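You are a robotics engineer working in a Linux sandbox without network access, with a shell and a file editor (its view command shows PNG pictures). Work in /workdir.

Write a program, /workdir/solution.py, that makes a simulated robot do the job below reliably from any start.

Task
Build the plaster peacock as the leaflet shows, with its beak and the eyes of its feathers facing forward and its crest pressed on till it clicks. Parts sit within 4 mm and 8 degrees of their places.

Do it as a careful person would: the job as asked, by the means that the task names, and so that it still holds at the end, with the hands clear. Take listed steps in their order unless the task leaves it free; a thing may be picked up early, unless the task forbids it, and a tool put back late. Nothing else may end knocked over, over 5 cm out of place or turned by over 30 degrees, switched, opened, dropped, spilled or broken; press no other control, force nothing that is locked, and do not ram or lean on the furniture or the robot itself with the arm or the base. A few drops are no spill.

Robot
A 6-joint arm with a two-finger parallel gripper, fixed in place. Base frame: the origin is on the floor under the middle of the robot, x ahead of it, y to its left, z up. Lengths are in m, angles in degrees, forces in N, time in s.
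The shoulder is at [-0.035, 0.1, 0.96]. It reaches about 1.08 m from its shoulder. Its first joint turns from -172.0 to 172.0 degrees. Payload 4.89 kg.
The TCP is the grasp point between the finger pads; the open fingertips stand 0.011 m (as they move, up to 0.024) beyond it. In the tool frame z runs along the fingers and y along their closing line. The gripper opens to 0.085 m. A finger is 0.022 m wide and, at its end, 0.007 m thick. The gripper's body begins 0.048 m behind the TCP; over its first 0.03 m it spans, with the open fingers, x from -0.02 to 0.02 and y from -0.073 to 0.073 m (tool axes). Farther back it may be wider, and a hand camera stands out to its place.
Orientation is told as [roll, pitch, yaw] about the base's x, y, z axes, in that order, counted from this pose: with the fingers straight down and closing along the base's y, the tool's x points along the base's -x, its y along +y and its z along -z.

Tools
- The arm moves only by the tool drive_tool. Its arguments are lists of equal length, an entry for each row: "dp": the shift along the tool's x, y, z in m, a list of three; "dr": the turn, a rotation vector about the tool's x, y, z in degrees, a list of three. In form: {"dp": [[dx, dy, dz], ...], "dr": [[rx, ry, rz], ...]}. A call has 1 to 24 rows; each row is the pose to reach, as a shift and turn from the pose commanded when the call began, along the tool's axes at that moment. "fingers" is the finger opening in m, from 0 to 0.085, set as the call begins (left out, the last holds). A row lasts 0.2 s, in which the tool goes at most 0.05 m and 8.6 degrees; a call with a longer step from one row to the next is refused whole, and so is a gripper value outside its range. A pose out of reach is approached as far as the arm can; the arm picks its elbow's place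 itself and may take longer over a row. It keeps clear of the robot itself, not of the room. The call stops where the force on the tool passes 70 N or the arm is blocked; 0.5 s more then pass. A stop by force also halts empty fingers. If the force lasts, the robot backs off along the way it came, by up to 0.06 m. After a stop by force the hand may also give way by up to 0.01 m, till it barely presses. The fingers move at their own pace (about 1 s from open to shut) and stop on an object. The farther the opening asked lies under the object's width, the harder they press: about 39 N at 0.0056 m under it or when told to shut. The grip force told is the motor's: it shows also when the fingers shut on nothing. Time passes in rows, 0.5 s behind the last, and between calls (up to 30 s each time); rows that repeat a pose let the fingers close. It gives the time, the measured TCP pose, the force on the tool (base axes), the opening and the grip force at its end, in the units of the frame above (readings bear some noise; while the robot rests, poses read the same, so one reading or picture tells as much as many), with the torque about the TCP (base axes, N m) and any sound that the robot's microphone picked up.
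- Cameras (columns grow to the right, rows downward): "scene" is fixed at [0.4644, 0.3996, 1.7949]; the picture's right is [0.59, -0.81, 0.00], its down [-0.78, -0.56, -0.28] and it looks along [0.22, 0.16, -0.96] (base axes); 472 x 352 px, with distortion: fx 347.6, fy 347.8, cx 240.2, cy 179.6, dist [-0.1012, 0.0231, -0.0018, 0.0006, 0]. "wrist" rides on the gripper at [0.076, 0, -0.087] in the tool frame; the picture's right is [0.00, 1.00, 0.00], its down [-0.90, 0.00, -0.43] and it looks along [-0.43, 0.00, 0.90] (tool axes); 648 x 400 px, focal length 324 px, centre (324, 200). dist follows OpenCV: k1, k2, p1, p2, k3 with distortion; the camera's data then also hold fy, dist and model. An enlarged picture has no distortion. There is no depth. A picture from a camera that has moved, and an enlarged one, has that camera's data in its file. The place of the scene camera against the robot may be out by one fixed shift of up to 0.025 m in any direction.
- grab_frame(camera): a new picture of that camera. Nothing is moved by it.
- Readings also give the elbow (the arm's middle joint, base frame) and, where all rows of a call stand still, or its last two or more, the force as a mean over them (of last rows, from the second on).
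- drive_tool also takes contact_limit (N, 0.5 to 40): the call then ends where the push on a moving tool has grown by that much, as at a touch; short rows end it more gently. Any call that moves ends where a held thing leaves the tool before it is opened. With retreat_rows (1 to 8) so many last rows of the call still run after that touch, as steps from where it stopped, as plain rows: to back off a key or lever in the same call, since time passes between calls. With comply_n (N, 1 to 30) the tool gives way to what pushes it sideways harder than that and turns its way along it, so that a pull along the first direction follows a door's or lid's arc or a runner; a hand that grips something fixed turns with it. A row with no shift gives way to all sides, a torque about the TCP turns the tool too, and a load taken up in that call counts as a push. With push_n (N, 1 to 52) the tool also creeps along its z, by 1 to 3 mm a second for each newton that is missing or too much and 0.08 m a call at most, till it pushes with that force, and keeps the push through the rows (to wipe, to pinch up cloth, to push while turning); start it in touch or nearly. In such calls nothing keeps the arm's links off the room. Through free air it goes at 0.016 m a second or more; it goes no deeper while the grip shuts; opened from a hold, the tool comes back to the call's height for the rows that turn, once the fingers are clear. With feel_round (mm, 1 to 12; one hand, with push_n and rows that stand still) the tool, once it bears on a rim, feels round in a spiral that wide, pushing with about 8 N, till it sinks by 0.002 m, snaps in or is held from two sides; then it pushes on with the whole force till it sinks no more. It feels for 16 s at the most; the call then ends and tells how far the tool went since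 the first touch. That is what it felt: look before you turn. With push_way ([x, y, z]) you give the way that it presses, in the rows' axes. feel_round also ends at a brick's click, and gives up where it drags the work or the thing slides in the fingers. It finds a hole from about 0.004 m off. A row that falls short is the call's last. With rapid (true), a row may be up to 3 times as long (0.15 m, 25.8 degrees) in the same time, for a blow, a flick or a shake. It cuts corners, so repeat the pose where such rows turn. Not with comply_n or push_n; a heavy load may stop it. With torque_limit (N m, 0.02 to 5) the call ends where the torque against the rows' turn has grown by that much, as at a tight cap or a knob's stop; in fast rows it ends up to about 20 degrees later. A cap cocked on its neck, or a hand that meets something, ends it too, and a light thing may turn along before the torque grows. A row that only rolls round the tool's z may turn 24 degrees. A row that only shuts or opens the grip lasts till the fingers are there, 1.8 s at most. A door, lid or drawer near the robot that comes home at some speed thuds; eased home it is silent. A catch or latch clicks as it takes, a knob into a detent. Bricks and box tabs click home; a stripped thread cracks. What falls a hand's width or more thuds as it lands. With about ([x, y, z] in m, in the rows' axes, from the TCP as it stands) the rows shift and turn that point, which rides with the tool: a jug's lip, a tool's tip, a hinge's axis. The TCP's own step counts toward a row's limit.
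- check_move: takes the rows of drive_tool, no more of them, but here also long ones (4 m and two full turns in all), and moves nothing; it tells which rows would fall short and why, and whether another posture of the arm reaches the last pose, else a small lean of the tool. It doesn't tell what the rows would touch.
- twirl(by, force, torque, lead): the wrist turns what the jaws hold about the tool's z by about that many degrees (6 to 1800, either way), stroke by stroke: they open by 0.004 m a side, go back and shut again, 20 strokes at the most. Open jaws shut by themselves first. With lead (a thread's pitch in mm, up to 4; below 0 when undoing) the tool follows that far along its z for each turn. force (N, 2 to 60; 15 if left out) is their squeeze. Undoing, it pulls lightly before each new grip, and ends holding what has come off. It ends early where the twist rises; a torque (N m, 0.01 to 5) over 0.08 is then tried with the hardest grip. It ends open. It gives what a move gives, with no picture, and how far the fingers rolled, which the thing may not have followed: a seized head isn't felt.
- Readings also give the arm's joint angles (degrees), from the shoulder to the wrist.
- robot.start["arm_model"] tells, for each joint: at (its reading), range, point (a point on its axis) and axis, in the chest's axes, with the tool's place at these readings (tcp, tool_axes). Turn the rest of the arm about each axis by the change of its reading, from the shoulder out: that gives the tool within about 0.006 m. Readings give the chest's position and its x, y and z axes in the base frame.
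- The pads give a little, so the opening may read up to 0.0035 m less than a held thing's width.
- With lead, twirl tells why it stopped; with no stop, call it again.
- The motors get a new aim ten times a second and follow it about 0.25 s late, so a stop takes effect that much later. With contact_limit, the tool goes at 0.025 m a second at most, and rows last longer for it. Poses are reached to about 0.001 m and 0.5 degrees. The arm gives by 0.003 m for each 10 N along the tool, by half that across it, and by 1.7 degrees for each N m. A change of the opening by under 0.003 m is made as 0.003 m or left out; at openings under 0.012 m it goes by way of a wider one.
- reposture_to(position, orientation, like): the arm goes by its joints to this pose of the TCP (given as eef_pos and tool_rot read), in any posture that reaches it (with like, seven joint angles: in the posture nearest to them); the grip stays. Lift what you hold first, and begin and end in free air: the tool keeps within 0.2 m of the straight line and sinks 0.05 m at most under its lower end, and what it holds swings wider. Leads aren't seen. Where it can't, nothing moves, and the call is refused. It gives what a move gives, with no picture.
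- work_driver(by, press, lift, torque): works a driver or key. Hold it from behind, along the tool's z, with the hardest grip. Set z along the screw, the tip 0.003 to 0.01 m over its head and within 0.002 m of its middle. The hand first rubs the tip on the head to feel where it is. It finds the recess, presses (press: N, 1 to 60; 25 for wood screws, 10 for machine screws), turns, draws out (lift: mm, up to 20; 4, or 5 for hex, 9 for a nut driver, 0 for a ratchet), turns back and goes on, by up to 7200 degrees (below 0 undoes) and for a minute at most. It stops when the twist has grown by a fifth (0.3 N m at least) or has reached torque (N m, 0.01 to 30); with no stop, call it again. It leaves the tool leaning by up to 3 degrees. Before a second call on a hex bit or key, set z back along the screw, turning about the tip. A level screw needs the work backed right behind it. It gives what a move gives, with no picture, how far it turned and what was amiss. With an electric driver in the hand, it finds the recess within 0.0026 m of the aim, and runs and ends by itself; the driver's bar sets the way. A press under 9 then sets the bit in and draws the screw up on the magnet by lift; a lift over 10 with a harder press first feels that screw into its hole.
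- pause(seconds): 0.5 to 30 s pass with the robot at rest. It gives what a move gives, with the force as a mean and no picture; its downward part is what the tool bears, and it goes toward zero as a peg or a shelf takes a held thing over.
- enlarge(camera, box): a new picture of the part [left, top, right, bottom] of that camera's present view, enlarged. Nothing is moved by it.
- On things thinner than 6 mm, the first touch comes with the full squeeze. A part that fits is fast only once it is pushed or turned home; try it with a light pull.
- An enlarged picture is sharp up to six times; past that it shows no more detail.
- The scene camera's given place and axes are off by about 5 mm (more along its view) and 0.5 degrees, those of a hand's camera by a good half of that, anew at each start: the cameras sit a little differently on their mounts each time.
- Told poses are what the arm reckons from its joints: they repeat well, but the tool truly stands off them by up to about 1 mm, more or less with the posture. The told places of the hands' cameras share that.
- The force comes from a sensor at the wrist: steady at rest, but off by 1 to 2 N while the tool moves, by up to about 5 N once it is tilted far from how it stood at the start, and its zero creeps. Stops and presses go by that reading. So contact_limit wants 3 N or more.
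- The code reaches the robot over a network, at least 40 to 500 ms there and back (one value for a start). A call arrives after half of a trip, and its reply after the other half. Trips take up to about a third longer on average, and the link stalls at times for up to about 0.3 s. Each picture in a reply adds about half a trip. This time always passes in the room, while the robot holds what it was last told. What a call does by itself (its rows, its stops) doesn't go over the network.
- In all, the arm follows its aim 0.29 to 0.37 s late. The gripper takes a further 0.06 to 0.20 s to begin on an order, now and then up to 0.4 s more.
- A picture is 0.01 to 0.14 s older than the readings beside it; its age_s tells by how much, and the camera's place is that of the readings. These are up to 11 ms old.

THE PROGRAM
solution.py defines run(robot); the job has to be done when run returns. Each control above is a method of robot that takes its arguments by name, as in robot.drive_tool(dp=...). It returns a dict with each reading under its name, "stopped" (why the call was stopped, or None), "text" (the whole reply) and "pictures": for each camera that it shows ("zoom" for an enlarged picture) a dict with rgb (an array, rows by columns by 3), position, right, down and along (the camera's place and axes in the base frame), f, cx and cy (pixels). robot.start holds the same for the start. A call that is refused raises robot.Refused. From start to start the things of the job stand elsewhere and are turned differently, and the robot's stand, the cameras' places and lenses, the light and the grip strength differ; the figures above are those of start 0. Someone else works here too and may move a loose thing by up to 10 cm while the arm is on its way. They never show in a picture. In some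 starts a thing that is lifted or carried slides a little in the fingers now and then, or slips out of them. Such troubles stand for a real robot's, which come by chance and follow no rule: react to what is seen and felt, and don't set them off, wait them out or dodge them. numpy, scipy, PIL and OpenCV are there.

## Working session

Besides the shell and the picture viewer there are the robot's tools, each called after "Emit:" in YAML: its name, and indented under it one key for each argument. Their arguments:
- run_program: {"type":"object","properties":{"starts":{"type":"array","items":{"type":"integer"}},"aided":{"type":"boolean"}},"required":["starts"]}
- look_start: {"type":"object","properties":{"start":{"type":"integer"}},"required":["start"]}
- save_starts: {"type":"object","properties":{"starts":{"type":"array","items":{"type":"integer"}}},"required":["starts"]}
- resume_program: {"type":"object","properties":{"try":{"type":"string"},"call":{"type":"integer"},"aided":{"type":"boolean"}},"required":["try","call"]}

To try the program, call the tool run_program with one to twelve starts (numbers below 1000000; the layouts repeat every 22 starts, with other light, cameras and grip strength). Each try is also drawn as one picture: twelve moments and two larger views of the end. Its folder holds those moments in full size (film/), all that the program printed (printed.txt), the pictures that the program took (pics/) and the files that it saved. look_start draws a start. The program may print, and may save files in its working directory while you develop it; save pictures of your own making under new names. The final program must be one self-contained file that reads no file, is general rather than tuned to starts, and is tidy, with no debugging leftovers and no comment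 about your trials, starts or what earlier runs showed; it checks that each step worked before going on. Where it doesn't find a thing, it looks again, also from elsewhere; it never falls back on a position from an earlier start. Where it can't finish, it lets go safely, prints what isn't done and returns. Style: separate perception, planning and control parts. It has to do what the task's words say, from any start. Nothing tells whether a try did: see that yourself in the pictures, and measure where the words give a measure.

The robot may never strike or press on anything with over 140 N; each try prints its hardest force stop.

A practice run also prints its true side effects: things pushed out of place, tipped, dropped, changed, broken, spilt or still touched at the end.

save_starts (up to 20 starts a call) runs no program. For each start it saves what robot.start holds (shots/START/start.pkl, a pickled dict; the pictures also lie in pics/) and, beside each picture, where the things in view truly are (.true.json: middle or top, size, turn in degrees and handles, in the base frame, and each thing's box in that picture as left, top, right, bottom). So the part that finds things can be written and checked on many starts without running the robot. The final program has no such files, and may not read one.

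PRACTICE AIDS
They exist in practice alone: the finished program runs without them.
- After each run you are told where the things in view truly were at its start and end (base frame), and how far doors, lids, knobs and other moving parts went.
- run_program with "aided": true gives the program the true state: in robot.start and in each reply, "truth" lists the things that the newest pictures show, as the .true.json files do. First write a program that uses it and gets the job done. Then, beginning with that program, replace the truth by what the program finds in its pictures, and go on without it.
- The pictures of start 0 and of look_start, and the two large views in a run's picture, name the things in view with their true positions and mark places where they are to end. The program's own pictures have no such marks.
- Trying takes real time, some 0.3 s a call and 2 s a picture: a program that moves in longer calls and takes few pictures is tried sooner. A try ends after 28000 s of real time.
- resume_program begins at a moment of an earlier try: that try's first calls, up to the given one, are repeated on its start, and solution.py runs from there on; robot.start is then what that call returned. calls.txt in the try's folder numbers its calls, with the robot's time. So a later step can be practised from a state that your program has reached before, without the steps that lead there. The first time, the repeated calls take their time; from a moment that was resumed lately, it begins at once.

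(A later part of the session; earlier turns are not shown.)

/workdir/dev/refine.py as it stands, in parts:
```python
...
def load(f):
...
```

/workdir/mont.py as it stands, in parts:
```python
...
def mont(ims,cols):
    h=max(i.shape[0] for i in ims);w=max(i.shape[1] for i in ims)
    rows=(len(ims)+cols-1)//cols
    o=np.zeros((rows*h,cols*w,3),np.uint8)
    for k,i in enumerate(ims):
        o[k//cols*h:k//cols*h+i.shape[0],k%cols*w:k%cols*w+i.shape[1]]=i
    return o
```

```bash
cd /workdir; cat src/c1_fit.py src/c2_world.py
```

```text
# ============================================================================
# Perception: pictures, paints, and fitting a model's edges to a picture
# ============================================================================

# Hue, its tolerance and the least saturation of the coloured paints.
HUES = {"blue": (222, 22, 0.33), "green": (127, 26, 0.33), "teal": (177, 24, 0.28), "pink": (336, 20, 0.3),
        "purple": (274, 24, 0.28), "yellow": (47, 16, 0.64), "gold": (44, 24, 0.6)}


def ramp(value, middle, width):
    return np.clip((value - middle) / width + 0.5, 0, 1)


def likeness(paint, hsv):
    """How much colours look like a paint: 0 to 1, or a relative brightness for the plain paints."""
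    hue, saturation, value = hsv[..., 0], hsv[..., 1], hsv[..., 2]
    if paint == "dark":
        return -np.log(value + 0.06)
    if paint == "wood":
        return 2.5 * np.log(value + 0.06)
    if paint == "white":
        return ramp(-saturation, -0.27, 0.3) * ramp(value, 0.22, 0.1)
    middle, tolerance, least = HUES[paint]
    like = ramp(-abs((hue - middle + 180) % 360 - 180), -tolerance, 10) * ramp(saturation, least, 0.14)
    if paint in ("gold", "yellow"):
        glint = ramp(value, 0.9, 0.08) * ramp(-abs(hue - 58), -15, 6) * ramp(saturation, 0.1, 0.1)
        like = np.maximum(like, glint)
    return like


def told_camera(data):
    axes = np.array([data["right"], data["down"], data["along"]]).T
    return rigid(Rotation.from_matrix(axes).as_matrix(), data["position"])


class Picture:
    """An undistorted picture with its camera; columns and rows count from the picture's corner."""

    def __init__(self, data, correction=np.eye(4), hand=None):
        self.told = told_camera(data)
        self.camera = self.told @ correction
        self.f, self.centre = data["f"], np.array([data["cx"], data["cy"]])
        self.rgb = cv2.GaussianBlur(np.asarray(data["rgb"], np.float32) / 255, (0, 0), 0.7)
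        self.size = np.array(self.rgb.shape[1::-1])
        self.hand = [hand] if hand else []

    def project(self, points, camera=None):
        local = moved(inverse(self.camera if camera is None else camera), points)
        return self.centre + self.f * local[..., :2] / np.maximum(local[..., 2:], 0.01)

    def rays(self, pixels):
        flat = (pixels - self.centre) / self.f
        return unit(np.concatenate([flat, np.ones(flat.shape[:-1] + (1,))], -1)) @ self.camera[:3, :3].T

    def on_level(self, pixels, height):
        """Where the pixels' rays meet a level plane."""
        rays = self.rays(pixels)
        return self.camera[:3, 3] + rays * (height - self.camera[2, 3]) / np.minimum(rays[..., 2:], -1e-3)

    def shows(self, pixels, border=0):
        return ((pixels >= border) & (pixels < self.size - border)).all(-1)

    def pixels_per_metre(self, point):
        return self.f / np.linalg.norm(point - self.camera[:3, 3])

    def colours(self, pixels):
        at = (pixels - 0.5).astype(np.float32)
        return cv2.remap(self.rgb, at[..., 0], at[..., 1], cv2.INTER_LINEAR, borderMode=cv2.BORDER_REPLICATE)

    def mask(self, *paints):
        hsv = cv2.cvtColor(self.rgb, cv2.COLOR_RGB2HSV)
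        return np.max([likeness(paint, hsv) for paint in paints], axis=0) > 0.5

    def first_hits(self, pixels, things):
        """For each pixel the depth, the thing and the paint that it should show."""
        rays = self.rays(pixels)
        depths = np.full(len(rays), np.inf)
        owners, paints = np.full(len(rays), None), np.full(len(rays), "", "U8")
        for thing in things:
            back = inverse(thing.pose)
            origin, local = moved(back, self.camera[:3, 3]), rays @ back[:3, :3].T
            for piece in thing.kind.pieces:
                here = piece.ray_depths(origin, local)
                nearer = here < depths
                depths[nearer], owners[nearer], paints[nearer] = here[nearer], thing, piece.paint
        return depths, owners, paints


class Edges:
    """The edges that a thing should show in a picture, and where they are found within `reach` metres."""

    def __init__(self, thing, picture, others, reach):
        self.picture = picture
        self.scale = picture.pixels_per_metre(thing.middle)
        self._predict(thing, others)
        self.found, self.seen = self.pixels.copy(), np.zeros(len(self.pixels), bool)
        if len(self.pixels):
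            self._search(max(reach * self.scale, 2.5))

    def _predict(self, thing, others):
        picture, rows = self.picture, []
        spacing = max(3.0, thing.kind.radius * self.scale / 28)
        for piece in thing.kind.pieces:
            if not piece.traced:
                continue
            flat = picture.project(moved(thing.pose, piece.points))
            order = cv2.convexHull(flat.astype(np.float32), returnPoints=False).ravel()
            a, b = order, np.roll(order, -1)
            lengths = np.linalg.norm(flat[b] - flat[a], axis=1) + 1e-9
            ends = np.cumsum(lengths)
            count = int(np.clip(ends[-1] / spacing, 4, 400))
            along = (np.arange(count) + 0.5) * ends[-1] / count
            side = np.searchsorted(ends, along)
            share = 1 - (ends[side] - along)[:, None] / lengths[side, None]
            tangents = (flat[b] - flat[a])[side] / lengths[side, None]
            rows.append((piece.points[a[side]] * (1 - share) + piece.points[b[side]] * share,
                         tangents[:, ::-1] * [1, -1], np.full(count, piece.paint, "U8")))
        points, normals, paints = (np.concatenate(column) for column in zip(*rows))
        world = moved(thing.pose, points)
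        pixels = picture.project(world)
        own = np.linalg.norm(world - picture.camera[:3, 3], axis=1)
        probes = np.concatenate([pixels + normals * offset for offset in (-0.8, 0.8, 3.0)])
        things = [thing] + [other for other in others if other is not thing] + picture.hand
        depths, owners, met = (column.reshape(3, -1) for column in picture.first_hits(probes, things))
        covered = ((owners[1:] != thing) & (depths[1:] < own - 3 * MM)).any(0)
        keep = (picture.shows(pixels, 4) & (owners[0] == thing) & (met[0] == paints) & ~covered
                & (depths[0] > own - 12 * MM) & (met[1] != paints) & (met[2] != paints))
        self.points, self.normals, self.paints = points[keep], normals[keep], paints[keep]
        self.pixels = pixels[keep]

    def _search(self, reach):
        offsets = np.arange(-np.ceil(reach) - 3, np.ceil(reach) + 3.1, 0.5)
        line = self.pixels[:, None] + offsets[None, :, None] * self.normals[:, None]
        sideways = self.normals[:, None, ::-1] * [1, -1]
        profile = np.mean([self.picture.colours(line + k * sideways) for k in (-1, 0, 1)], axis=0)
        hsv = cv2.cvtColor(profile, cv2.COLOR_RGB2HSV)
        like = np.zeros(profile.shape[:2])
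        for paint in set(self.paints):
            like[self.paints == paint] = likeness(paint, hsv[self.paints == paint])
        inner = offsets[3:-3]
        fall = like[:, :-6] - like[:, 6:]
        slope = np.linalg.norm(profile[:, 2:-4] - profile[:, 4:-2], axis=2)
        score = np.clip(fall, 0, 1) * np.sqrt(slope) * np.exp(-0.5 * (inner / reach) ** 2)
        best = score.argmax(1)
        near = abs(inner - inner[best, None]) < 1.1
        best = np.where(near, slope, 0).argmax(1)
        near = abs(inner - inner[best, None]) < 1.1
        weights = near * (slope + 1e-6) ** 2
        self.found = self.pixels + self.normals * ((weights @ inner) / weights.sum(1))[:, None]
        self.seen = np.where(near, fall, 0).max(1) > 0.35

    def misses(self, pose, camera=None):
        """By how many pixels the model at this pose misses each edge that was found."""
        flat = self.picture.project(moved(pose, self.points[self.seen]), camera)
        return ((flat - self.found[self.seen]) * self.normals[self.seen]).sum(1)

    def residuals(self, pose, camera, reach):
        noise = np.hypot(0.4, 0.1 * MM * self.scale)
        width = max(1.5 * noise, reach * self.scale / 3)
        misses = self.misses(pose, camera)
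        softened = np.sign(misses) * width * np.sqrt(np.log1p((misses / width) ** 2))
        return softened / noise / np.sqrt(max(1.0, len(misses) / 40))

    def matched(self, pose):
        return (abs(self.misses(pose)) < np.hypot(1.0, 0.45 * MM * self.scale)).sum()


def fit(thing, pictures, others, spread, reaches=(4 * MM, 2 * MM, 1 * MM, 0.6 * MM), pivot=None):
    """Moves the thing to where the pictures show it; returns the share of its edges that agree.

    `spread` tells how far it may be off along and about the axes of the `pivot` frame.
    """
    start, spread, step = thing.pose, np.asarray(spread, float), np.zeros(6)
    pivot = start if pivot is None else pivot
    rest = inverse(pivot) @ start
    for reach in reaches:
        edges = [Edges(thing, picture, others, reach) for picture in pictures]

        def residuals(x):
            pose = pivot @ twist(x * spread) @ rest
            return np.concatenate([x] + [e.residuals(pose, None, reach) for e in edges])

        step = least_squares(residuals, step, max_nfev=12, xtol=1e-4, ftol=1e-4).x
        thing.pose = pivot @ twist(step * spread) @ rest
    return sum(e.matched(thing.pose) for e in edges) / max(sum(len(e.points) for e in edges), 20)


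def calibrate(plinth, pictures, others):
    """Finds the hand camera's error on its mount from pictures of the plinth; returns the correction."""
    spread = np.array([20 * MM, 20 * MM, 10 * MM, 0.05, 0.05, 5, 3 * MM, 3 * MM, 4 * MM, 0.4, 0.4, 0.4])
    start, step = plinth.pose, np.zeros(12)
    for reach in np.array([6, 5, 3, 2, 1, 1]) * MM:
        edges = [Edges(plinth, picture, others, reach) for picture in pictures]

        def residuals(x):
            pose, correction = start @ twist((x * spread)[:6]), twist((x * spread)[6:])
            return np.concatenate([3 * x] + [e.residuals(pose, e.picture.told @ correction, max(reach, 2 * MM))
                                             for e in edges])

        step = least_squares(residuals, step, max_nfev=15).x
        plinth.pose, correction = start @ twist((step * spread)[:6]), twist((step * spread)[6:])
        for picture in pictures:
            picture.camera = picture.told @ correction
    return correction


# ============================================================================
# Perception: what is known of the table and the things on it
# ============================================================================

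class Table:
    """A map of where the table's top is bare or bears known things."""

    CELL, REACH = 4 * MM, 1.4

    def __init__(self):
        self.usable = np.zeros((int(2 * self.REACH / self.CELL),) * 2, bool)

    def places(self):
        along = (np.arange(len(self.usable)) + 0.5) * self.CELL - self.REACH
        return np.stack(np.meshgrid(along, along, indexing="ij"), -1)

    def cells(self, points):
        index = np.clip(((points[..., :2] + self.REACH) / self.CELL).astype(int), 0, len(self.usable) - 1)
        return index[..., 0], index[..., 1]

    def look_up(self, layer, points):
        return layer[self.cells(points)]

    def room(self, things):
        """For each cell the distance to the table's edge or to the nearest of the things."""
        free = self.usable.astype(np.uint8)
        for thing in things:
            outline = np.column_stack(self.cells(moved(thing.pose, thing.kind.points))[::-1]).astype(np.int32)
            cv2.fillConvexPoly(free, cv2.convexHull(outline), 0)
        return cv2.distanceTransform(free, cv2.DIST_L2, cv2.DIST_MASK_PRECISE) * self.CELL


class World:
    """The things that have been found, the table, and the height of its top."""

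    def __init__(self):
        self.things, self.table, self.level = [], Table(), None

    def all_of(self, kind):
        return [thing for thing in self.things if thing.kind is kind]

    def one_of(self, kind):
        return next(iter(self.all_of(kind)), None)

    def without(self, *left_out):
        return [thing for thing in self.things if thing not in left_out]

    def riders(self, host):
        """The things that are plugged into a host, and those on them."""
        direct = [thing for thing in self.things if thing.seat and thing.seat.host is host]
        return direct + [rider for thing in direct for rider in self.riders(thing)]

    def put(self, thing, pose):
        """Gives a thing a new pose, and takes what is plugged into it along."""
        for rider in self.riders(thing):
            rider.pose = pose @ inverse(thing.pose) @ rider.pose
        thing.pose = pose

    def built_in(self, thing):
        return bool(thing.seat) and (thing.seat.host.kind is PLINTH or self.built_in(thing.seat.host))

    def vacant(self, pose, mover=None):
        return not any(thing.seat and np.linalg.norm(thing.pose[:3, 3] - pose[:3, 3]) < 8 * MM
                       for thing in self.without(mover))

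    def open_seats(self, step):
        """The seats that a step has still to fill; None while its host is not in place."""
        host = self.one_of(step.host)
        if host is None or not (host.kind is PLINTH or self.built_in(host)):
            return None
        return [Seat(host, place, step.depth) for place in step.places
                if not any(thing.seat and thing.seat.place is place for thing in self.things)]
```

```bash
cd /workdir; cat src/d1_motion.py src/e_control.py
```

```text
# ============================================================================
# Planning: the arm's joints, clearances and paths
# ============================================================================

SHOULDER = np.array([0.06, 0.0, 0.96])
UPPER_ARM, FOREARM, SIDE_STEP, WRIST, TOOL = 0.425, 0.392, 0.134, 0.1, 0.242
FLANGE = rigid([[-1, 0, 0], [0, 0, 1], [0, 1, 0]])
JOINT_RANGES = np.array([(-165, -90, 16, -60, 25, -171), (165, 107, 150, 265, 155, 171)])
AMPLE = 20 * MM


def joints_for(tool, slack=0.0):
    """The joint angles, elbow up, that put the tool there; None where it is out of reach."""
    wrist = tool[:3, 3] - TOOL * tool[:3, 2] - SHOULDER
    span = math.hypot(wrist[0], wrist[1])
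    if span < 1.5 * SIDE_STEP:
        return None
    pan = math.degrees(math.atan2(wrist[1], wrist[0]) - math.asin(SIDE_STEP / span))
    back = turn("z", -pan)[:3, :3]
    axes, wrist = back @ tool[:3, :3], back @ wrist
    pitch, swing = math.atan2(-axes[0, 2], -axes[2, 2]), math.acos(min(max(axes[1, 2], -1), 1))
    out, up = wrist[0] - WRIST * math.cos(pitch), wrist[2] + WRIST * math.sin(pitch)
    cosine = (out ** 2 + up ** 2 - UPPER_ARM ** 2 - FOREARM ** 2) / (2 * UPPER_ARM * FOREARM)
    if abs(cosine) > 1:
        return None
    elbow = math.acos(cosine)
    lift = math.atan2(out, up) - math.atan2(FOREARM * math.sin(elbow), UPPER_ARM + FOREARM * cosine)
    side = np.array([math.cos(pitch), 0, -math.sin(pitch)]) @ axes
    joints = np.r_[pan, np.degrees([lift, elbow, lift + elbow - pitch, swing, math.atan2(side[1], -side[0])])]
    return joints if ((joints > JOINT_RANGES[0] - slack) & (joints < JOINT_RANGES[1] + slack)).all() else None


def arm_line(joints):
    """Points along the middle of the arm, from the shoulder to the wrist."""
    lift, fore, pitch = np.radians([joints[1], joints[1] + joints[2], joints[1] + joints[2] - joints[3]])
    links = [(0, 0, 0), (UPPER_ARM * np.sin(lift), 0, UPPER_ARM * np.cos(lift)),
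             (FOREARM * np.sin(fore), 0, FOREARM * np.cos(fore)), (0, SIDE_STEP, 0),
             (WRIST * np.cos(pitch), 0, -WRIST * np.sin(pitch))]
    return SHOULDER + moved(turn("z", joints[0]), np.cumsum(links, axis=0))


def tool_at(joints):
    return (rigid(position=arm_line(joints)[-1]) @ turn("z", joints[0]) @ turn("y", joints[1] + joints[2] - joints[3])
            @ turn("x", -joints[4]) @ turn("y", joints[5]) @ FLANGE @ shift(z=TOOL))


def box_distances(points, boxes):
    """From each point to the nearest of the boxes."""
    outside = np.maximum(np.maximum(boxes[0] - points[:, None], points[:, None] - boxes[1]), 0)
    return np.sqrt(np.einsum("ijk,ijk->ij", outside, outside).min(1))


class Room:
    """The table and the things on it, for telling how far the arm keeps off them (AMPLE at most)."""

    CELL = 24 * MM

    def __init__(self, things, level):
        self.level = level
        self.points = np.vstack([[(0, 0, -1)]] + [moved(thing.pose, thing.kind.skin) for thing in things])
        grid = np.floor(self.points / self.CELL)
        _, first, self.cell_of = np.unique(grid @ (1e6, 1e3, 1), return_index=True, return_inverse=True)
        self.cells = (grid[first] + 0.5) * self.CELL

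    def tree(self):
        return cKDTree(self.points)

    def round_hand(self, tool, opening):
        boxes, back = hand_boxes(round(opening, 3)), inverse(tool)
        lowest = moved(tool, boxes.mean(0))[:, 2] - (boxes[1] - boxes[0]) @ abs(tool[2, :3]) / 2 - self.level
        lowest[:2] = 2 * lowest[:2] + 2 * MM
        cells = moved(back, self.cells)
        close = np.linalg.norm(cells - (0.01, 0, -0.08), axis=1) < 0.19
        close[close] = box_distances(cells[close], boxes) < AMPLE + self.CELL * 0.87
        return box_distances(moved(back, self.points[close[self.cell_of]]), boxes).min(initial=min(AMPLE, *lowest))

    def round_arm(self, tool, joints):
        line = np.r_[arm_line(joints)[1:], moved(tool, [(0, 0, -0.2)])]
        links, offsets = np.diff(line, axis=0), self.cells[:, None] - line[:-1]
        shares = np.clip((offsets * links).sum(2) / (links * links).sum(1), 0, 1)
        nearest = np.linalg.norm(offsets - shares[..., None] * links, axis=2).min()
        return min(nearest - self.CELL / 2, line[:, 2].min() - self.level) - 0.068

    def round_thing(self, kind, pose):
        """Leaves the table out."""
        return min(AMPLE, self.tree.query(moved(pose, kind.skin), distance_upper_bound=AMPLE)[0].min())

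    def round_robot(self, joints, opening, load=None):
        """`load` is the kind of a held thing and its pose in the tool frame."""
        tool = tool_at(joints)
        free = min(self.round_hand(tool, opening), self.round_arm(tool, joints))
        if load and free > 0:
            kind, pose = load[0], tool @ load[1]
            free = min(free, self.round_thing(kind, pose), moved(pose, kind.points)[:, 2].min() - self.level)
        return free


def joint_rows(start, end, stride):
    """Joint angles on the straight way between two postures; the tool moves `stride` at most from each to the next."""
    tools = [tool_at(joints) for joints in np.linspace(start, end, 7)]
    longest = max(max(far, angle * 0.0054) for far, angle in map(gap, tools, tools[1:]))
    return np.linspace(start, end, int(6.3 * longest / stride) + 2)[1:]


def raised(tool, height):
    """The posture with the tool that much higher, drawn in toward the shoulder as far as need be."""
    inward = unit((SHOULDER - tool[:3, 3]) * (1, 1, 0))
    postures = (joints_for(rigid(position=UP * height + inward * draw) @ tool, 5) for draw in np.arange(0, 0.3, 0.02))
    return next((joints for joints in postures if joints is not None), None)


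def plan_path(room, start, goal, opening, load=None):
    """The postures to pass on the way between two poses of the tool, the goal's last."""
    ends = [joints_for(start, 12), joints_for(goal, 3)]
    if ends[0] is None or ends[1] is None:
        raise Trouble("a pose is out of reach")
    tight = [(tool[:3, 3], room.round_robot(joints, opening, load)) for tool, joints in zip((start, goal), ends)]

    def clear(a, b):
        for joints in joint_rows(a, b, 14 * MM):
            at = tool_at(joints)[:3, 3]
            need = min(AMPLE - MM, *(0.7 * free + 0.1 * np.linalg.norm(at - end) - MM for end, free in tight))
            if room.round_robot(joints, opening, load) < need:
                return False
        return True

    if clear(*ends):
        return ends[1:]
    heights = (0.0, 0.04, 0.08, 0.13, 0.2, 0.3)
    ups = [[(height, joints) for height in heights if (joints := raised(tool, height)) is not None
            and clear(end, joints)] for tool, end in zip((start, goal), ends)]
    for (_, a), (_, b) in sorted(itertools.product(*ups), key=lambda pair: pair[0][0] + pair[1][0]):
        if clear(a, b):
            return [a, b, ends[1]]
    for (_, a), (_, b) in itertools.product(ups[0][-1:], ups[1][-1:]):
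        above = [np.r_[joints[0], -5, 90, 85, 90, joints[5]] for joints in (a, b)]
        if clear(a, above[0]) and clear(*above) and clear(above[1], b):
            return [a, *above, b, ends[1]]
    raise Trouble("no free path")


def view_pose(target, distance, bearing, tilt, roll=0.0):
    """The tool pose whose camera looks at the target along a bearing, `tilt` degrees from straight down."""
    camera = standing(*target, bearing) @ turn("y", 180 - tilt) @ turn("z", 90 + roll) @ shift(z=-distance)
    return camera @ inverse(CAMERA)


# ============================================================================
# Control: the arm, the fingers and the hand's camera
# ============================================================================

class Arm:
    """Moves the tool. Rows are counted from the measured pose, so each call also takes up what the last one lacked."""

    def __init__(self, robot):
        self.robot, self.correction = robot, np.eye(4)
        self.note(robot.start)
        self.mount = inverse(self.pose) @ told_camera(robot.start["pictures"]["wrist"])

    def note(self, reply):
        axes = Rotation.from_euler("xyz", reply["tool_rot"], degrees=True).as_matrix() * (-1, 1, -1)
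        self.pose, self.width = rigid(axes, reply["eef_pos"]), reply["gripper_width"]
        self.force, self.text = np.array(reply.get("mean force", reply["force"])), reply["text"]
        return reply["stopped"]

    def follow(self, poses, **options):
        """Runs through the poses, a row for each; returns why it was stopped, or None."""
        for first in range(0, len(poses), 22):
            steps = np.array([untwist(inverse(self.pose) @ pose) for pose in poses[first:first + 22]])
            try:
                stopped = self.note(self.robot.drive_tool(dp=steps[:, :3].tolist(), dr=steps[:, 3:].tolist(), **options))
            except self.robot.Refused as refusal:
                raise Trouble(f"a move was refused: {refusal}") from refusal
            if stopped:
                return stopped
        return None

    def line(self, goal, stride=15 * MM, **options):
        far, angle = gap(self.pose, goal)
        count = int(max(far / stride, angle / 4)) + 1
        return self.follow([between(self.pose, goal, row / count) for row in range(1, count + 1)] + [goal], **options)

    def sweep(self, postures, **options):
        """Goes by the joints through the postures, halting at each."""
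        for posture in postures:
            start = joints_for(self.pose, 30)
            if abs(posture - start).max() < 0.5:
                continue
            rows = joint_rows(start, posture, 36 * MM)
            rows = [(start + rows[0]) / 2, *rows[:-1], posture - (rows[0] - start) / 3, posture, posture]
            stopped = self.follow([tool_at(joints) for joints in rows], **options)
            if stopped or gap(self.pose, tool_at(posture))[0] > 10 * MM:
                raise Trouble(f"the arm was held up: {stopped or 'it fell short'}")

    def fingers(self, opening):
        self.note(self.robot.drive_tool(dp=[[0, 0, 0]] * 2, dr=[[0, 0, 0]] * 2, fingers=opening))

    def picture(self, points=None, box=(0, 0, 648, 400)):
        """A picture of the hand's camera, enlarged to the points if some are given."""
        if points is not None:
            local = moved(inverse(self.pose @ self.mount @ self.correction), points)
            flat = np.clip((324, 200) + 324 * local[:, :2] / np.maximum(local[:, 2:], 0.02), 0, (648, 400))
            half = np.clip(((np.ptp(flat, axis=0) + 12) / (648, 400)).max(), 1 / 6, 1) * np.array([324, 200])
            middle = np.clip((flat.min(0) + flat.max(0)) / 2, half, (648, 400) - half)
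            box = (*(middle - half), *(middle + half))
        data = self.robot.enlarge(camera="wrist", box=[int(round(edge)) for edge in box])["pictures"]["zoom"]
        self.pose = told_camera(data) @ inverse(self.mount)
        return Picture(data, self.correction, Thing(hand_kind(round(self.width, 3)), self.pose))
```

```bash
cd /workdir; cat src/d2_grips.py
```

```text
# ============================================================================
# Planning: grips, and how to bring a part to its seat
# ============================================================================

STAND_OFF = 55 * MM
HOVER = 25 * MM


class Grip:
    """The tool's pose in a thing's frame, and the thing's width between the pads."""

    def __init__(self, kind, tool, width, cost=0.0):
        self.kind, self.tool, self.width, self.cost = kind, tool, width, cost
        self.opening = min(width + 22 * MM, WIDEST)

    def shows_peg(self):
        """Whether the camera can see the end of the thing's peg, if it has one."""
        camera = (self.tool @ CAMERA)[:3, 3]
        to_peg = unit(camera * (1, 1, 0)) * 5.5 * MM + UP * 3 * MM - camera
        depth = min(piece.ray_depths(camera, unit(to_peg)[None])[0] for piece in self.kind.pieces)
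        in_view = unit(to_peg) @ (self.tool @ CAMERA)[:3, 2] > 0.92
        return not self.kind.pegged or (in_view and depth > np.linalg.norm(to_peg) - 6 * MM)

    def poses(self, pose, way_out):
        """Tool poses at a thing: gripping it, backed off from it, and drawing it out."""
        tool = pose @ self.tool
        return [tool, rigid(position=way_out) @ tool, tool @ shift(z=-STAND_OFF),
                rigid(position=way_out / 2) @ tool, tool @ shift(z=-STAND_OFF / 2)]

    def clearances(self, room, poses):
        yield room.round_hand(poses[0], self.width)
        for tool in poses:
            yield room.round_hand(tool, self.opening)


@functools.lru_cache(maxsize=None)
def grips_of(kind):
    """All grips in which the pads close squarely on a pinch and nothing else of the hand touches."""
    grips = []
    for pinch, side in itertools.product(kind.pinches, (1, -1)):
        line = side * np.array(pinch.line, float)
        down = unit(line * line[2] - UP)
        base = rigid(np.c_[np.cross(line, down), line, down], np.array(pinch.middle) * MM)
        for angle, (rank, (x, z)) in itertools.product(range(-180, 180, 10), enumerate(pinch.spots)):
            tool = base @ turn("y", angle) @ shift(-x * MM, 0, -z * MM)
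            local = moved(inverse(tool), kind.skin)
            between_pads = local[(abs(local[:, 0]) < 11 * MM) & (abs(local[:, 2] - 4 * MM) < 19 * MM), 1]
            width, offset = np.ptp(between_pads), (between_pads.max() + between_pads.min()) / 2
            cost = pinch.cost + 0.1 * rank + 0.6 * min(abs(angle) / 45, 2) ** 2
            grip, local = Grip(kind, tool @ shift(y=offset), width, cost), local - (0, offset, 0)
            passing = np.vstack([local + UP * back for back in (0, 0.02, 0.04)])
            if (abs(offset) < 2 * MM and width < WIDEST - 10 * MM
                    and box_distances(local, hand_boxes(round(width, 3))[:, 2:]).min() > 1.5 * MM
                    and box_distances(passing, hand_boxes(round(grip.opening, 3))).min() > 4 * MM):
                grips.append(grip)
    return sorted(grips, key=lambda grip: grip.cost)


class Stop:
    """A pose in which a thing rests, on the table or in a seat."""

    def __init__(self, pose, seat=None, cost=0.0):
        self.pose, self.seat, self.cost = pose, seat, cost
        self.way_out = pose[:3, 2] * (seat.depth + HOVER) if seat else UP * 1.5 * HOVER


def berth_merit(room, grip, pose, way_out, least, slack=0.0):
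    """How well the arm can grip a thing at a pose and draw it out; None if it keeps less than `least` off things."""
    downward = -pose[2, :3] @ grip.tool[:3, 2]
    if downward < 0.4:
        return None
    poses = grip.poses(pose, way_out)
    postures = list(itertools.takewhile(lambda joints: joints is not None, (joints_for(p, slack) for p in poses)))
    if len(postures) < len(poses) or np.ptp(postures, axis=0).max() > 60:
        return None
    free = AMPLE
    for clearance in itertools.chain(grip.clearances(room, poses), map(room.round_arm, poses[:3], postures)):
        free = min(free, clearance)
        if free < least:
            return None
    return min(free / (12 * MM), 1) + min(np.min(postures, axis=0)[2], 36) / 40 + downward


class Transfer:
    """Ways to bring a thing to one of its goals, if need be by putting it down and gripping it anew."""

    def __init__(self, world, thing, goals, keep_free=()):
        self.world, self.thing, self.goals, self.keep_free = world, thing, goals, list(keep_free)
        self.room = Room(world.without(thing), world.level)
        self.berths = {}

    def berth(self, grip, stop, taking=False):
        """The merit of a grip at a stop and the thing's pose there, or None."""
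        if stop.seat and not taking and (not grip.shows_peg or (stop in self.goals and grip.cost > 1.6)):
            return None
        if (grip, stop) not in self.berths:
            least, slack = (4 * MM, 0) if grip in grips_of(grip.kind) else (2 * MM, 3)
            merits = [(berth_merit(self.room, grip, pose, stop.way_out, least, slack), pose)
                      for pose in grip.kind.spun(stop.pose)]
            self.berths[grip, stop] = max(((merit - stop.cost, pose) for merit, pose in merits if merit is not None),
                                          key=lambda berth: berth[0], default=None)
        return self.berths[grip, stop]

    def rests(self):
        """Where the thing can be put down for a while."""
        kind, world = self.thing.kind, self.world
        if kind.name == "feather":
            seats = [Seat(block, socket @ turn("z", yaw), SOCKET_DEPTH) for block in world.all_of(BLOCK)
                     for socket in BLOCK_SOCKETS if world.vacant(block.pose @ socket, self.thing)
                     for yaw in (0, 90, 180, 270)]
            return [Stop(seat.pose, seat) for seat in seats]
        rests = kind.rests if self.thing.pose[2, 2] < -0.7 else kind.rests[:1]
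        return [Stop(standing(x, y, world.level, yaw) @ rest, cost=cost + (rest is not rests[0]))
                for x, y, cost in free_spots(world, self.thing, self.keep_free) for rest in rests
                for yaw in range(0, 30 if kind.turned and rest is rests[0] else 360, 30)]

    def stages(self):
        """The goals, then the rests that are one grip away from these, and so on."""
        stops = self.goals
        for _ in range(2):
            yield stops
            onward = (grip for grip in grips_of(self.thing.kind) if any(self.berth(grip, stop) for stop in stops))
            onward = list(itertools.islice(onward, 12 if stops is self.goals else 120))
            stops = [rest for rest in self.rests if any(self.berth(grip, rest) for grip in onward)]
        yield stops

    def best(self, offers):
        """From (merit, grip) pairs the best that leads on: how many rests it needs, its merit, grip and stop."""
        for detours, stops in enumerate(self.stages()):
            options = []
            for merit, grip in sorted(offers, key=lambda offer: -offer[0]):
                berths = [(berth, stop) for stop in stops if (berth := self.berth(grip, stop))]
                if berths:
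                    (there, pose), stop = max(berths, key=lambda pair: pair[0][0])
                    options.append((detours, merit + there, grip, Stop(pose, stop.seat)))
                if len(options) == 8:
                    break
            if options:
                return max(options, key=lambda option: option[1])
        return None

    def pick(self, avoid=()):
        """The best way from where the thing lies: rests needed, merit, grip, and the thing's pose for that grip."""
        here = Stop(self.thing.pose, self.thing.seat)
        offers = [(berth[0] - grip.cost - sum(grip is bad for bad in avoid), grip) for grip in grips_of(self.thing.kind)
                  if (berth := self.berth(grip, here, taking=True))]
        best = self.best(offers)
        return best and (*best[:3], self.berth(best[2], here, taking=True)[1])

    def drop(self, grip):
        """The stop to bring the thing to in the grip that it has; any rest where none leads on."""
        best = self.best([(0, grip)]) or Transfer(self.world, self.thing, self.rests).best([(0, grip)])
        return best and best[3]


def free_spots(world, thing, keep_free, count=3):
    """Roomy places on the table within easy reach: x, y and a cost."""
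    room = world.table.room(world.without(thing) + keep_free)
    places = world.table.places().reshape(-1, 2)
    reach = np.linalg.norm(places - SHOULDER[:2], axis=1)
    costs = (12 * np.maximum(0.11 - room.ravel(), 0) + 8 * np.maximum(abs(reach - 0.66) - 0.14, 0)
             + 0.5 * np.linalg.norm(places - thing.middle[:2], axis=1))
    costs[room.ravel() < thing.kind.radius + 10 * MM] = np.inf
    spots = []
    while len(spots) < count and np.isfinite(costs.min()):
        spots.append((*places[costs.argmin()], costs.min()))
        costs[np.linalg.norm(places - spots[-1][:2], axis=1) < 0.12] = np.inf
    return spots


# ============================================================================
# Planning: where the plinth has to stand for the arm to reach all its seats
# ============================================================================

def finished_layout():
    """All parts with their poses on the plinth, in the order of the steps."""
    poses, layout = {PLINTH: np.eye(4)}, []
    for step in STEPS:
        for place in step.places:
            poses[step.kind] = poses[step.host] @ place
            layout.append((step, Thing(step.kind, poses[step.kind])))
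    return layout


@functools.lru_cache(maxsize=None)
def seat_grips(index):
    """Good grips for a part of the finished layout that keep the hand off the earlier parts, with the part's pose."""
    layout = finished_layout()
    step, part = layout[index]
    earlier = [other for at, (its, other) in enumerate(layout) if at < index or (at > index and its is step)]
    room, found = Room(earlier + [Thing(PLINTH, np.eye(4))], 0.0), []
    for grip, pose in itertools.product(grips_of(step.kind), step.kind.spun(part.pose)[::2]):
        poses = grip.poses(pose, pose[:3, 2] * (step.depth + HOVER))
        if grip.cost < 0.45 and grip.shows_peg and poses[0][2, 2] < -0.4 and all(
                clearance > 5 * MM for clearance in grip.clearances(room, poses)):
            found.append((grip, pose))
    return found[:24]


class Site:
    """Tells whether the rest of the peacock can be built with the plinth at a pose, and how to slide it there."""

    STRIDE, SWING, SPAN = 15 * MM, 10, 16

    def __init__(self, world, ignored=()):
        self.world, self.plinth = world, world.one_of(PLINTH)
        self.loose = [thing for thing in world.without(self.plinth, *ignored) if not world.built_in(thing)]
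        self.tasks, gone = [], set()
        for index, (step, part) in enumerate(finished_layout()):
            if world.open_seats(step) is None or world.open_seats(step):
                around = [thing for thing in self.loose if thing.kind not in gone]
                self.tasks.append((index, step, Room(around, world.level)))
            if part.pose[0, 3] >= 0:
                gone.add(step.kind)

    def serves(self, site, least, slack):
        for task in list(self.tasks):
            index, step, room = task
            options = [(grip, site @ pose) for grip, pose in seat_grips(index)]
            pose = options[0][1]
            way_out = pose[:3, 2] * (step.depth + HOVER)
            if (all(berth_merit(room, grip, at, way_out, least, slack) is None for grip, at in options) or
                    min(room.round_thing(step.kind, at) for at in (pose, rigid(position=way_out) @ pose)) < least):
                self.tasks.sort(key=lambda other: other is not task)
                return False
        return True

    def slide(self, least, slack, longest):
        """The grip and the plinth's poses on the shortest slide to a place that serves, or None."""
        table, start = self.world.table, self.plinth.pose
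        room, rim = table.room(self.loose), PLINTH.pieces[2].points
        rim = rim[rim[:, 2] == 0]

        def pose_of(state):
            return standing(*(start[:3, 3] + (state[0] * self.STRIDE, state[1] * self.STRIDE, 0)),
                            heading(start[:, 0]) + state[2] * self.SWING)

        def clearance(state):
            return table.look_up(room, moved(pose_of(state), rim)).min()

        shifts, swings = np.arange(-self.SPAN, self.SPAN + 1), np.arange(-18, 19)
        offsets = np.stack(np.meshgrid(shifts, shifts, indexing="ij"), -1)[:, :, None] * self.STRIDE
        free = np.stack([table.look_up(room, moved(pose_of((0, 0, swing)), rim)[:, :2] + offsets).min(-1)
                         for swing in swings], -1)
        margin = min(9 * MM, clearance((0, 0, 0)) - MM)
        states = np.stack(np.meshgrid(shifts, shifts, swings, indexing="ij"), -1).reshape(-1, 3)
        lengths, parents = shortest_ways(free > margin, 1 + 60 * np.maximum(AMPLE - free, 0), len(states) // 2)
        around = Room(self.loose, self.world.level)
        for node in np.argsort(lengths):
            if lengths[node] * self.STRIDE > longest:
                return None
            if node == len(states) // 2 or states[node, :2].sum() % 2 or free.flat[node] < 9 * MM:
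                continue
            if self.serves(pose_of(states[node]), least, slack):
                way = [node]
                while parents[way[0]] >= 0:
                    way.insert(0, parents[way[0]])
                poses = [pose_of(state) for state in straightened(
                    states[way], lambda state: clearance(state) >= min(free.flat[way].min(), 15 * MM) - 0.5 * MM)]
                grip = next((grip for grip in grips_of(PLINTH) if can_slide(around, grip, poses)), None)
                if grip:
                    return grip, poses
        return None


def shortest_ways(open_cells, weights, source):
    """Dijkstra's lengths and parents over the open cells of a grid."""
    numbers = np.arange(open_cells.size).reshape(open_cells.shape)
    padded = np.pad(np.where(open_cells, numbers, -1), 1, constant_values=-1)
    links = []
    for step in itertools.product((-1, 0, 1), repeat=3):
        others = np.roll(padded, step, (0, 1, 2))[1:-1, 1:-1, 1:-1]
        linked = open_cells & (others >= 0) & any(step)
        links.append((weights[linked] * np.linalg.norm(step), others[linked], numbers[linked]))
    costs, sources, targets = map(np.concatenate, zip(*links))
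    return dijkstra(coo_matrix((costs, (sources, targets)), (numbers.size,) * 2).tocsr(),
                    indices=source, return_predecessors=True)


def straightened(way, allowed):
    """States half a cell apart along a way through a grid, with its corners cut where that is allowed."""
    states, at = [way[0]], 0
    while at < len(way) - 1:
        for to in range(len(way) - 1, at, -1):
            line = np.linspace(way[at], way[to], 2 * abs(way[to] - way[at]).max() + 1)[1:]
            if to == at + 1 or all(map(allowed, line)):
                break
        states.extend(line)
        at = to
    return states


def can_slide(room, grip, poses):
    tools = [pose @ grip.tool for pose in poses]
    if any(berth_merit(room, grip, pose, UP * 5 * MM, 6 * MM) is None for pose in (poses[0], poses[-1])):
        return False
    postures = [joints_for(tool) for tool in tools]
    return (all(joints is not None for joints in postures) and abs(np.diff(postures, axis=0)).max() < 30
            and all(room.round_robot(joints, grip.width) > 5 * MM for joints in postures)
            and Room([], room.level).round_hand(tools[0], grip.opening) > 5 * MM)


def plan_slide(world):
    """None if the plinth can stay; else the grip, its poses on the way, and the parts to clear away first."""
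    if Site(world).serves(world.one_of(PLINTH).pose, 6 * MM, 0):
        return None
    small = [thing for thing in world.things if thing.kind in (BODY, NECK, CREST) and not thing.seat]
    for least, slack, longest in ((11 * MM, -6, 0.3), (8 * MM, -2, 0.7)):
        for count in range(len(small) + 1):
            for ignored in itertools.combinations(small, count):
                slide = Site(world, ignored).slide(least, slack, longest)
                if slide:
                    return (*slide, list(ignored))
    return None
```

```bash
cd /workdir; cat dev/load.py dev/truthworld.py dev/exp_common.py dev/exp1.py dev/mk.py dev/showlog.py dev/t4.py mont.py
```

```text
import glob,pickle,sys,time,os
for _f in sorted(glob.glob('/workdir/src/*.py')): exec(compile(open(_f).read(),_f,'exec'))
np.set_printoptions(precision=2,suppress=True,linewidth=170)
sys.path.insert(0,'/workdir');from mont import mont
SC=np.array([1e3]*3+[1]*3)
KINDS={'plinth':PLINTH,'body':BODY,'neck':NECK,'crest':CREST,'block':BLOCK,'leaflet':LEAFLET,'green':GREEN,'yellow':YELLOW,'pink':PINK,'purple':PURPLE}
def truth_world(T):
    w=World();w.level=.74;seen=[]
    for o in T:
        n=o['name'].split();k=KINDS.get(n[0]) or KINDS.get(n[-1])
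        if k is None or any(kk is k and np.linalg.norm(np.array(c)-o['centre'])<.03 for kk,c in seen): continue
        seen.append((k,o['centre']))
        p=standing(*o['centre'][:2],.74+k.foot,o['yaw'])
        if k is NECK: p=p@shift(y=.0062)
        if k is LEAFLET: p=p@shift(y=-.0965)
        if o['tilt']>5 and k is NECK: p=standing(*o['centre'][:2],.74,o['yaw'])@shift(*(-moved(k.rests[1],k.centre))[:2])@k.rests[1]
        w.things.append(Thing(k,p))
    for t in w.things:
        if t.kind.name=='feather':
            for b in w.all_of(BLOCK):
                for s in BLOCK_SOCKETS:
                    if gap(b.pose@s,t.pose)[0]<.01: t.seat=Seat(b,s,SOCKET_DEPTH)
    return w
import pickle,time
np.set_printoptions(precision=2,suppress=True,linewidth=170)
SC=np.array([1e3]*3+[1]*3)
class Exp:
    def __init__(s,robot):
        s.robot=robot;s.arm=Arm(robot);s.w=truth_world(TRUTH);s.held=None;s.log=[]
    def go(s,tool,**kw):
        load=(s.held.kind,inverse(s.grip.tool)) if s.held else None
        room=Room(s.w.without(s.held),s.w.level)
        s.arm.sweep(plan_path(room,s.arm.pose,tool,round(kw.get('fingers',s.arm.width),3),load),**kw)
    def pic(s,name,points=None):
        p=s.arm.picture(points)
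        if s.held: s.held.pose=s.arm.pose@inverse(s.grip.tool)
        s.log.append((name,(p.rgb*255).astype(np.uint8),p.camera,p.f,p.centre,s.arm.pose,s.arm.width,[(str(t),t.pose) for t in s.w.things]))
        return p
    def save(s): pickle.dump(s.log,open('log.pkl','wb'))
    def calib(s):
        pl=s.w.one_of(PLINTH);fan=moved(pl.pose,[0,.042,.068]);az=heading(fan-SHOULDER);pics=[]
        for dist,da,tilt,roll in ((.25,0,30,0),(.3,-60,35,0),(.4,0,35,-80),(.3,60,35,0),(.3,0,30,80)):
            s.go(view_pose(fan,dist,az+da,tilt,roll));pics.append(s.arm.picture(fan+box_corners([-.05]*3,[.05]*3)))
        s.arm.correction=calibrate(pl,pics,s.w.things);s.w.level=pl.pose[2,3]
        print('cal',untwist(s.arm.correction)*SC,pl.pose[:3,3]*1e3)
        for t in s.w.without(pl): t.pose=shift(z=s.w.level-.74)@t.pose
    def fitp(s,t,p,spread,pivot=None,reaches=(4*MM,2*MM,1*MM,.6*MM),keep=True):
        p0=t.pose;q=fit(t,[p],s.w.things,spread,reaches,pivot);p1=t.pose;t.pose=p0
        print('   fit',t,untwist(inverse(p0)@p1)*SC,round(q,2),'' if keep else '(not kept)')
        if keep: s.w.put(t,p1)
        if t is s.held: s.grip.tool=inverse(t.pose)@s.arm.pose
    def st(s,tag,target=None):
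        a=s.arm
        if s.held and target is not None:
            R=target[:3,:3];print(tag,'off',untwist(inverse(target)@a.pose@inverse(s.grip.tool))*SC,'F',a.force@R,'w %.1f'%(a.width*1e3))
        else: print(tag,'F',a.force,'w %.1f'%(a.width*1e3))
    def take(s,t,goals):
        n,m,g,pose=Transfer(s.w,t,goals).pick();t.pose=pose
        print('take',t,n,round(m,2),'tool in part',untwist(g.tool@turn('x',180))*SC)
        s.go(pose@g.tool@shift(z=-STAND_OFF),fingers=g.opening)
        p=s.pic('hover '+str(t));s.fitp(t,p,[.003,.003,.0003,.5,.5,3 if not t.kind.turned else .001])
        r=s.arm.line(t.pose@g.tool,5*MM,contact_limit=6);s.arm.follow([t.pose@g.tool]);print(' down',r,untwist(inverse(t.pose@g.tool)@s.arm.pose)*SC)
        s.arm.fingers(0.);s.st(' shut')
        s.held=t;s.grip=Grip(t.kind,inverse(t.pose)@s.arm.pose,g.width,g.cost);s.grip.tool=shift(*((g.tool[:3,3]-s.grip.tool[:3,3])@g.tool[:3,1]*g.tool[:3,1]))@s.grip.tool
        way=Stop(t.pose,t.seat).way_out;t.seat=None
        print(' lift',s.arm.line(rigid(position=way)@s.arm.pose,5*MM,contact_limit=8))
        return Transfer(s.w,t,goals).drop(s.grip)
    def release(s,stop):
        t=s.held;t.pose=s.arm.pose@inverse(s.grip.tool);t.seat=stop.seat;s.arm.fingers(s.grip.opening);s.held=None
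        s.arm.line(s.arm.pose@shift(z=-STAND_OFF))
def run(robot):
    e=Exp(robot);a=e.arm;w=e.w
    print(sorted(str(t) for t in w.things))
    try:
        e.calib();pl=w.one_of(PLINTH)
        t=w.one_of(PURPLE)
        seat=Seat(pl,fan_socket(0),SOCKET_DEPTH)
        stop=e.take(t,[Stop(seat.pose,seat)])
        aim=lambda h,x=0,y=0: seat.pose@shift(x*MM,y*MM,SOCKET_DEPTH+h*MM)@e.grip.tool
        mouth=lambda: seat.pose@shift(z=SOCKET_DEPTH)
        def look(tag,wide=False):
            p=e.pic(tag,None if wide else np.r_[moved(mouth(),box_corners((-.012,-.012,0),(.012,.012,0))),moved(a.pose@inverse(e.grip.tool),[(0,0,0),(0,0,.03)])])
            e.fitp(pl,p,[.002,.002,.0003,.05,.05,.5],mouth(),reaches=(2*MM,MM,.6*MM))
            e.fitp(t,p,[.003,.0005,.003,1,5,1],a.pose,keep=False)
            e.fitp(t,p,[.0003,.0005,.0003,.5,2,.5],a.pose,reaches=(2*MM,MM,.6*MM))
            e.st(tag,mouth())
        e.go(aim(25));look('hover',True)
        p=e.pic('2x',moved(a.pose@inverse(e.grip.tool),[(0,0,-.03),(0,0,.12),(.02,0,.1),(-.02,0,.1)]));e.fitp(t,p,[.003,.0005,.003,1,5,1],a.pose,keep=False)
        a.line(aim(8),5*MM);look('8mm')
        for x,y in ((0,0),(.5,0),(1,0),(1.5,0),(-.5,0),(-1,0),(-1.5,0),(0,.5),(0,1),(0,1.5),(0,-.5),(0,-1),(0,-1.5)):
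            a.line(aim(5,x,y),1.5*MM);a.line(aim(2,x,y),1*MM);print('try',x,y);look('2mm')
            r=a.line(aim(-5,x,y),.5*MM,contact_limit=3.5);e.st(' pushed %s'%r,mouth())
            if r: look('rim')
            elif x==y==0:
                r=a.line(aim(-26),1*MM,contact_limit=5);e.st(' bottom %s'%r,mouth());print(a.text)
            a.line(a.pose@inverse(e.grip.tool)@shift(z=.008-untwist(inverse(mouth())@a.pose@inverse(e.grip.tool))[2])@e.grip.tool,2*MM)
    finally: e.save()
import sys,glob,pickle
src=''.join(open(f).read() for f in sorted(glob.glob('/workdir/src/*.py')))
if len(sys.argv)>2:
    T=pickle.load(open(f'/workdir/data/{sys.argv[2]}.pkl','rb'))[0]
    if isinstance(T,dict): T=list(T.values())
    src+='\nTRUTH=%r\n'%T+open('/workdir/dev/truthworld.py').read()+open('/workdir/dev/exp_common.py').read()
if len(sys.argv)>1: src+=open(sys.argv[1]).read()
open('/workdir/solution.py','w').write(src)
import sys,pickle,cv2,numpy as np
sys.path.insert(0,'/workdir');from mont import mont
log=pickle.load(open(sys.argv[1]+'/log.pkl','rb'))
idx=[int(a) for a in sys.argv[2:]] or range(len(log))
ims=[]
for i in idx:
    im=log[i][1][:,:,::-1].copy();cv2.putText(im,f'{i} {log[i][0]}',(4,16),0,.55,(0,0,255),2);ims.append(im)
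cv2.imwrite('/workdir/m0.png',mont(ims,3));print([(i,l[0]) for i,l in enumerate(log)])
exec(open('/workdir/dev/load.py').read())
for k in (PLINTH,BODY,NECK,CREST,GREEN):
    t=time.time();g=grips_of(k);print(k.name,len(g),sum(x.shows_peg for x in g),sorted({round(x.width*1e3) for x in g}),'%.1fs'%(time.time()-t))
for i in range(10):
    t=time.time();s=seat_grips(i)
    print(i,len(s),[(round(heading((p@g.tool)[:,0])),round(heading((-(p@g.tool)[2,2],-(p@g.tool)[0 if i<7 else 1,2]))),round(g.cost,2)) for g,p in s],'%.1fs'%(time.time()-t))
import cv2,sys,numpy as np,pickle
def mont(ims,cols):
    h=max(i.shape[0] for i in ims);w=max(i.shape[1] for i in ims)
    rows=(len(ims)+cols-1)//cols
    o=np.zeros((rows*h,cols*w,3),np.uint8)
    for k,i in enumerate(ims):
        o[k//cols*h:k//cols*h+i.shape[0],k%cols*w:k%cols*w+i.shape[1]]=i
    return o
```

```bash
cd /workdir; python - <<'E'
import pickle,cv2,numpy as np
from mont import mont
T,log=pickle.load(open('data/2.pkl','rb'))
for o in (T.values() if isinstance(T,dict) else T): print(o)
print([l[0] for l in log])
ims=[np.asarray(l[3]['rgb'])[:,:,::-1] for l in log]
cv2.imwrite('m0.png',mont(ims[:9],3))
E
ls shots/2 runs/009_start8; cat shots/2/*.true.json | head -60
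```

```text
{'name': 'peacock plinth', 'centre': [0.545, 0.68, 0.788], 'size': [0.211, 0.156, 0.096], 'yaw': -55.0, 'tilt': 0, 'foot_top_z': [0.74, 0.836]}
{'name': 'peacock body', 'centre': [0.291, 0.667, 0.761], 'size': [0.05, 0.074, 0.043], 'yaw': -163.0, 'tilt': 0, 'foot_top_z': [0.74, 0.783]}
{'name': 'peacock neck', 'centre': [0.629, 0.406, 0.784], 'size': [0.021, 0.033, 0.089], 'yaw': -179.0, 'tilt': 0, 'foot_top_z': [0.74, 0.829]}
{'name': 'green tail feather', 'centre': [0.361, 0.855, 0.81], 'size': [0.041, 0.008, 0.12], 'yaw': -66.0, 'tilt': 0, 'foot_top_z': [0.75, 0.87]}
{'name': 'yellow tail feather', 'centre': [0.75, 0.45, 0.81], 'size': [0.041, 0.008, 0.12], 'yaw': -71.0, 'tilt': 0, 'foot_top_z': [0.75, 0.87]}
{'name': 'pink tail feather', 'centre': [0.312, 0.964, 0.81], 'size': [0.041, 0.008, 0.12], 'yaw': -66.0, 'tilt': 0, 'foot_top_z': [0.75, 0.87]}
{'name': 'purple tail feather', 'centre': [0.77, 0.393, 0.81], 'size': [0.041, 0.008, 0.12], 'yaw': -71.0, 'tilt': 0, 'foot_top_z': [0.75, 0.87]}
{'name': 'pink tail feather', 'centre': [0.731, 0.506, 0.81], 'size': [0.041, 0.008, 0.12], 'yaw': -71.0, 'tilt': 0, 'foot_top_z': [0.75, 0.87]}
{'name': 'yellow tail feather', 'centre': [0.386, 0.8, 0.81], 'size': [0.041, 0.008, 0.12], 'yaw': -66.0, 'tilt': 0, 'foot_top_z': [0.75, 0.87]}
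{'name': 'green tail feather', 'centre': [0.337, 0.909, 0.81], 'size': [0.041, 0.008, 0.12], 'yaw': -66.0, 'tilt': 0, 'foot_top_z': [0.75, 0.87]}
{'name': 'peacock crest', 'centre': [0.449, 0.543, 0.749], 'size': [0.019, 0.019, 0.019], 'yaw': -47.0, 'tilt': 0, 'foot_top_z': [0.74, 0.759]}
{'name': 'leaflet', 'centre': [0.656, 0.923, 0.873], 'size': [0.42, 0.193, 0.265], 'yaw': -36.0, 'tilt': 0, 'foot_top_z': [0.74, 1.005]}
{'name': 'drying block', 'centre': [0.741, 0.478, 0.755], 'size': [0.24, 0.07, 0.03], 'yaw': -71.0, 'tilt': 0, 'foot_top_z': [0.74, 0.77]}
{'name': 'drying block', 'centre': [0.349, 0.882, 0.755], 'size': [0.24, 0.07, 0.03], 'yaw': -66.0, 'tilt': 0, 'foot_top_z': [0.74, 0.77]}
['scene', 'over', 'wide', 'over', 'wide', 'over', 'wide', 'plinth', 'plinth', 'plinth', 'plinth', 'plinth', 'body', 'body', 'neck', 'neck', 'crest', 'crest']
runs/009_start8:
calls.txt
film
film.png
log.pkl
pics
printed.txt
solution.py

shots/2:
pics
start.pklcat: 'shots/2/*.true.json': No such file or directory
```

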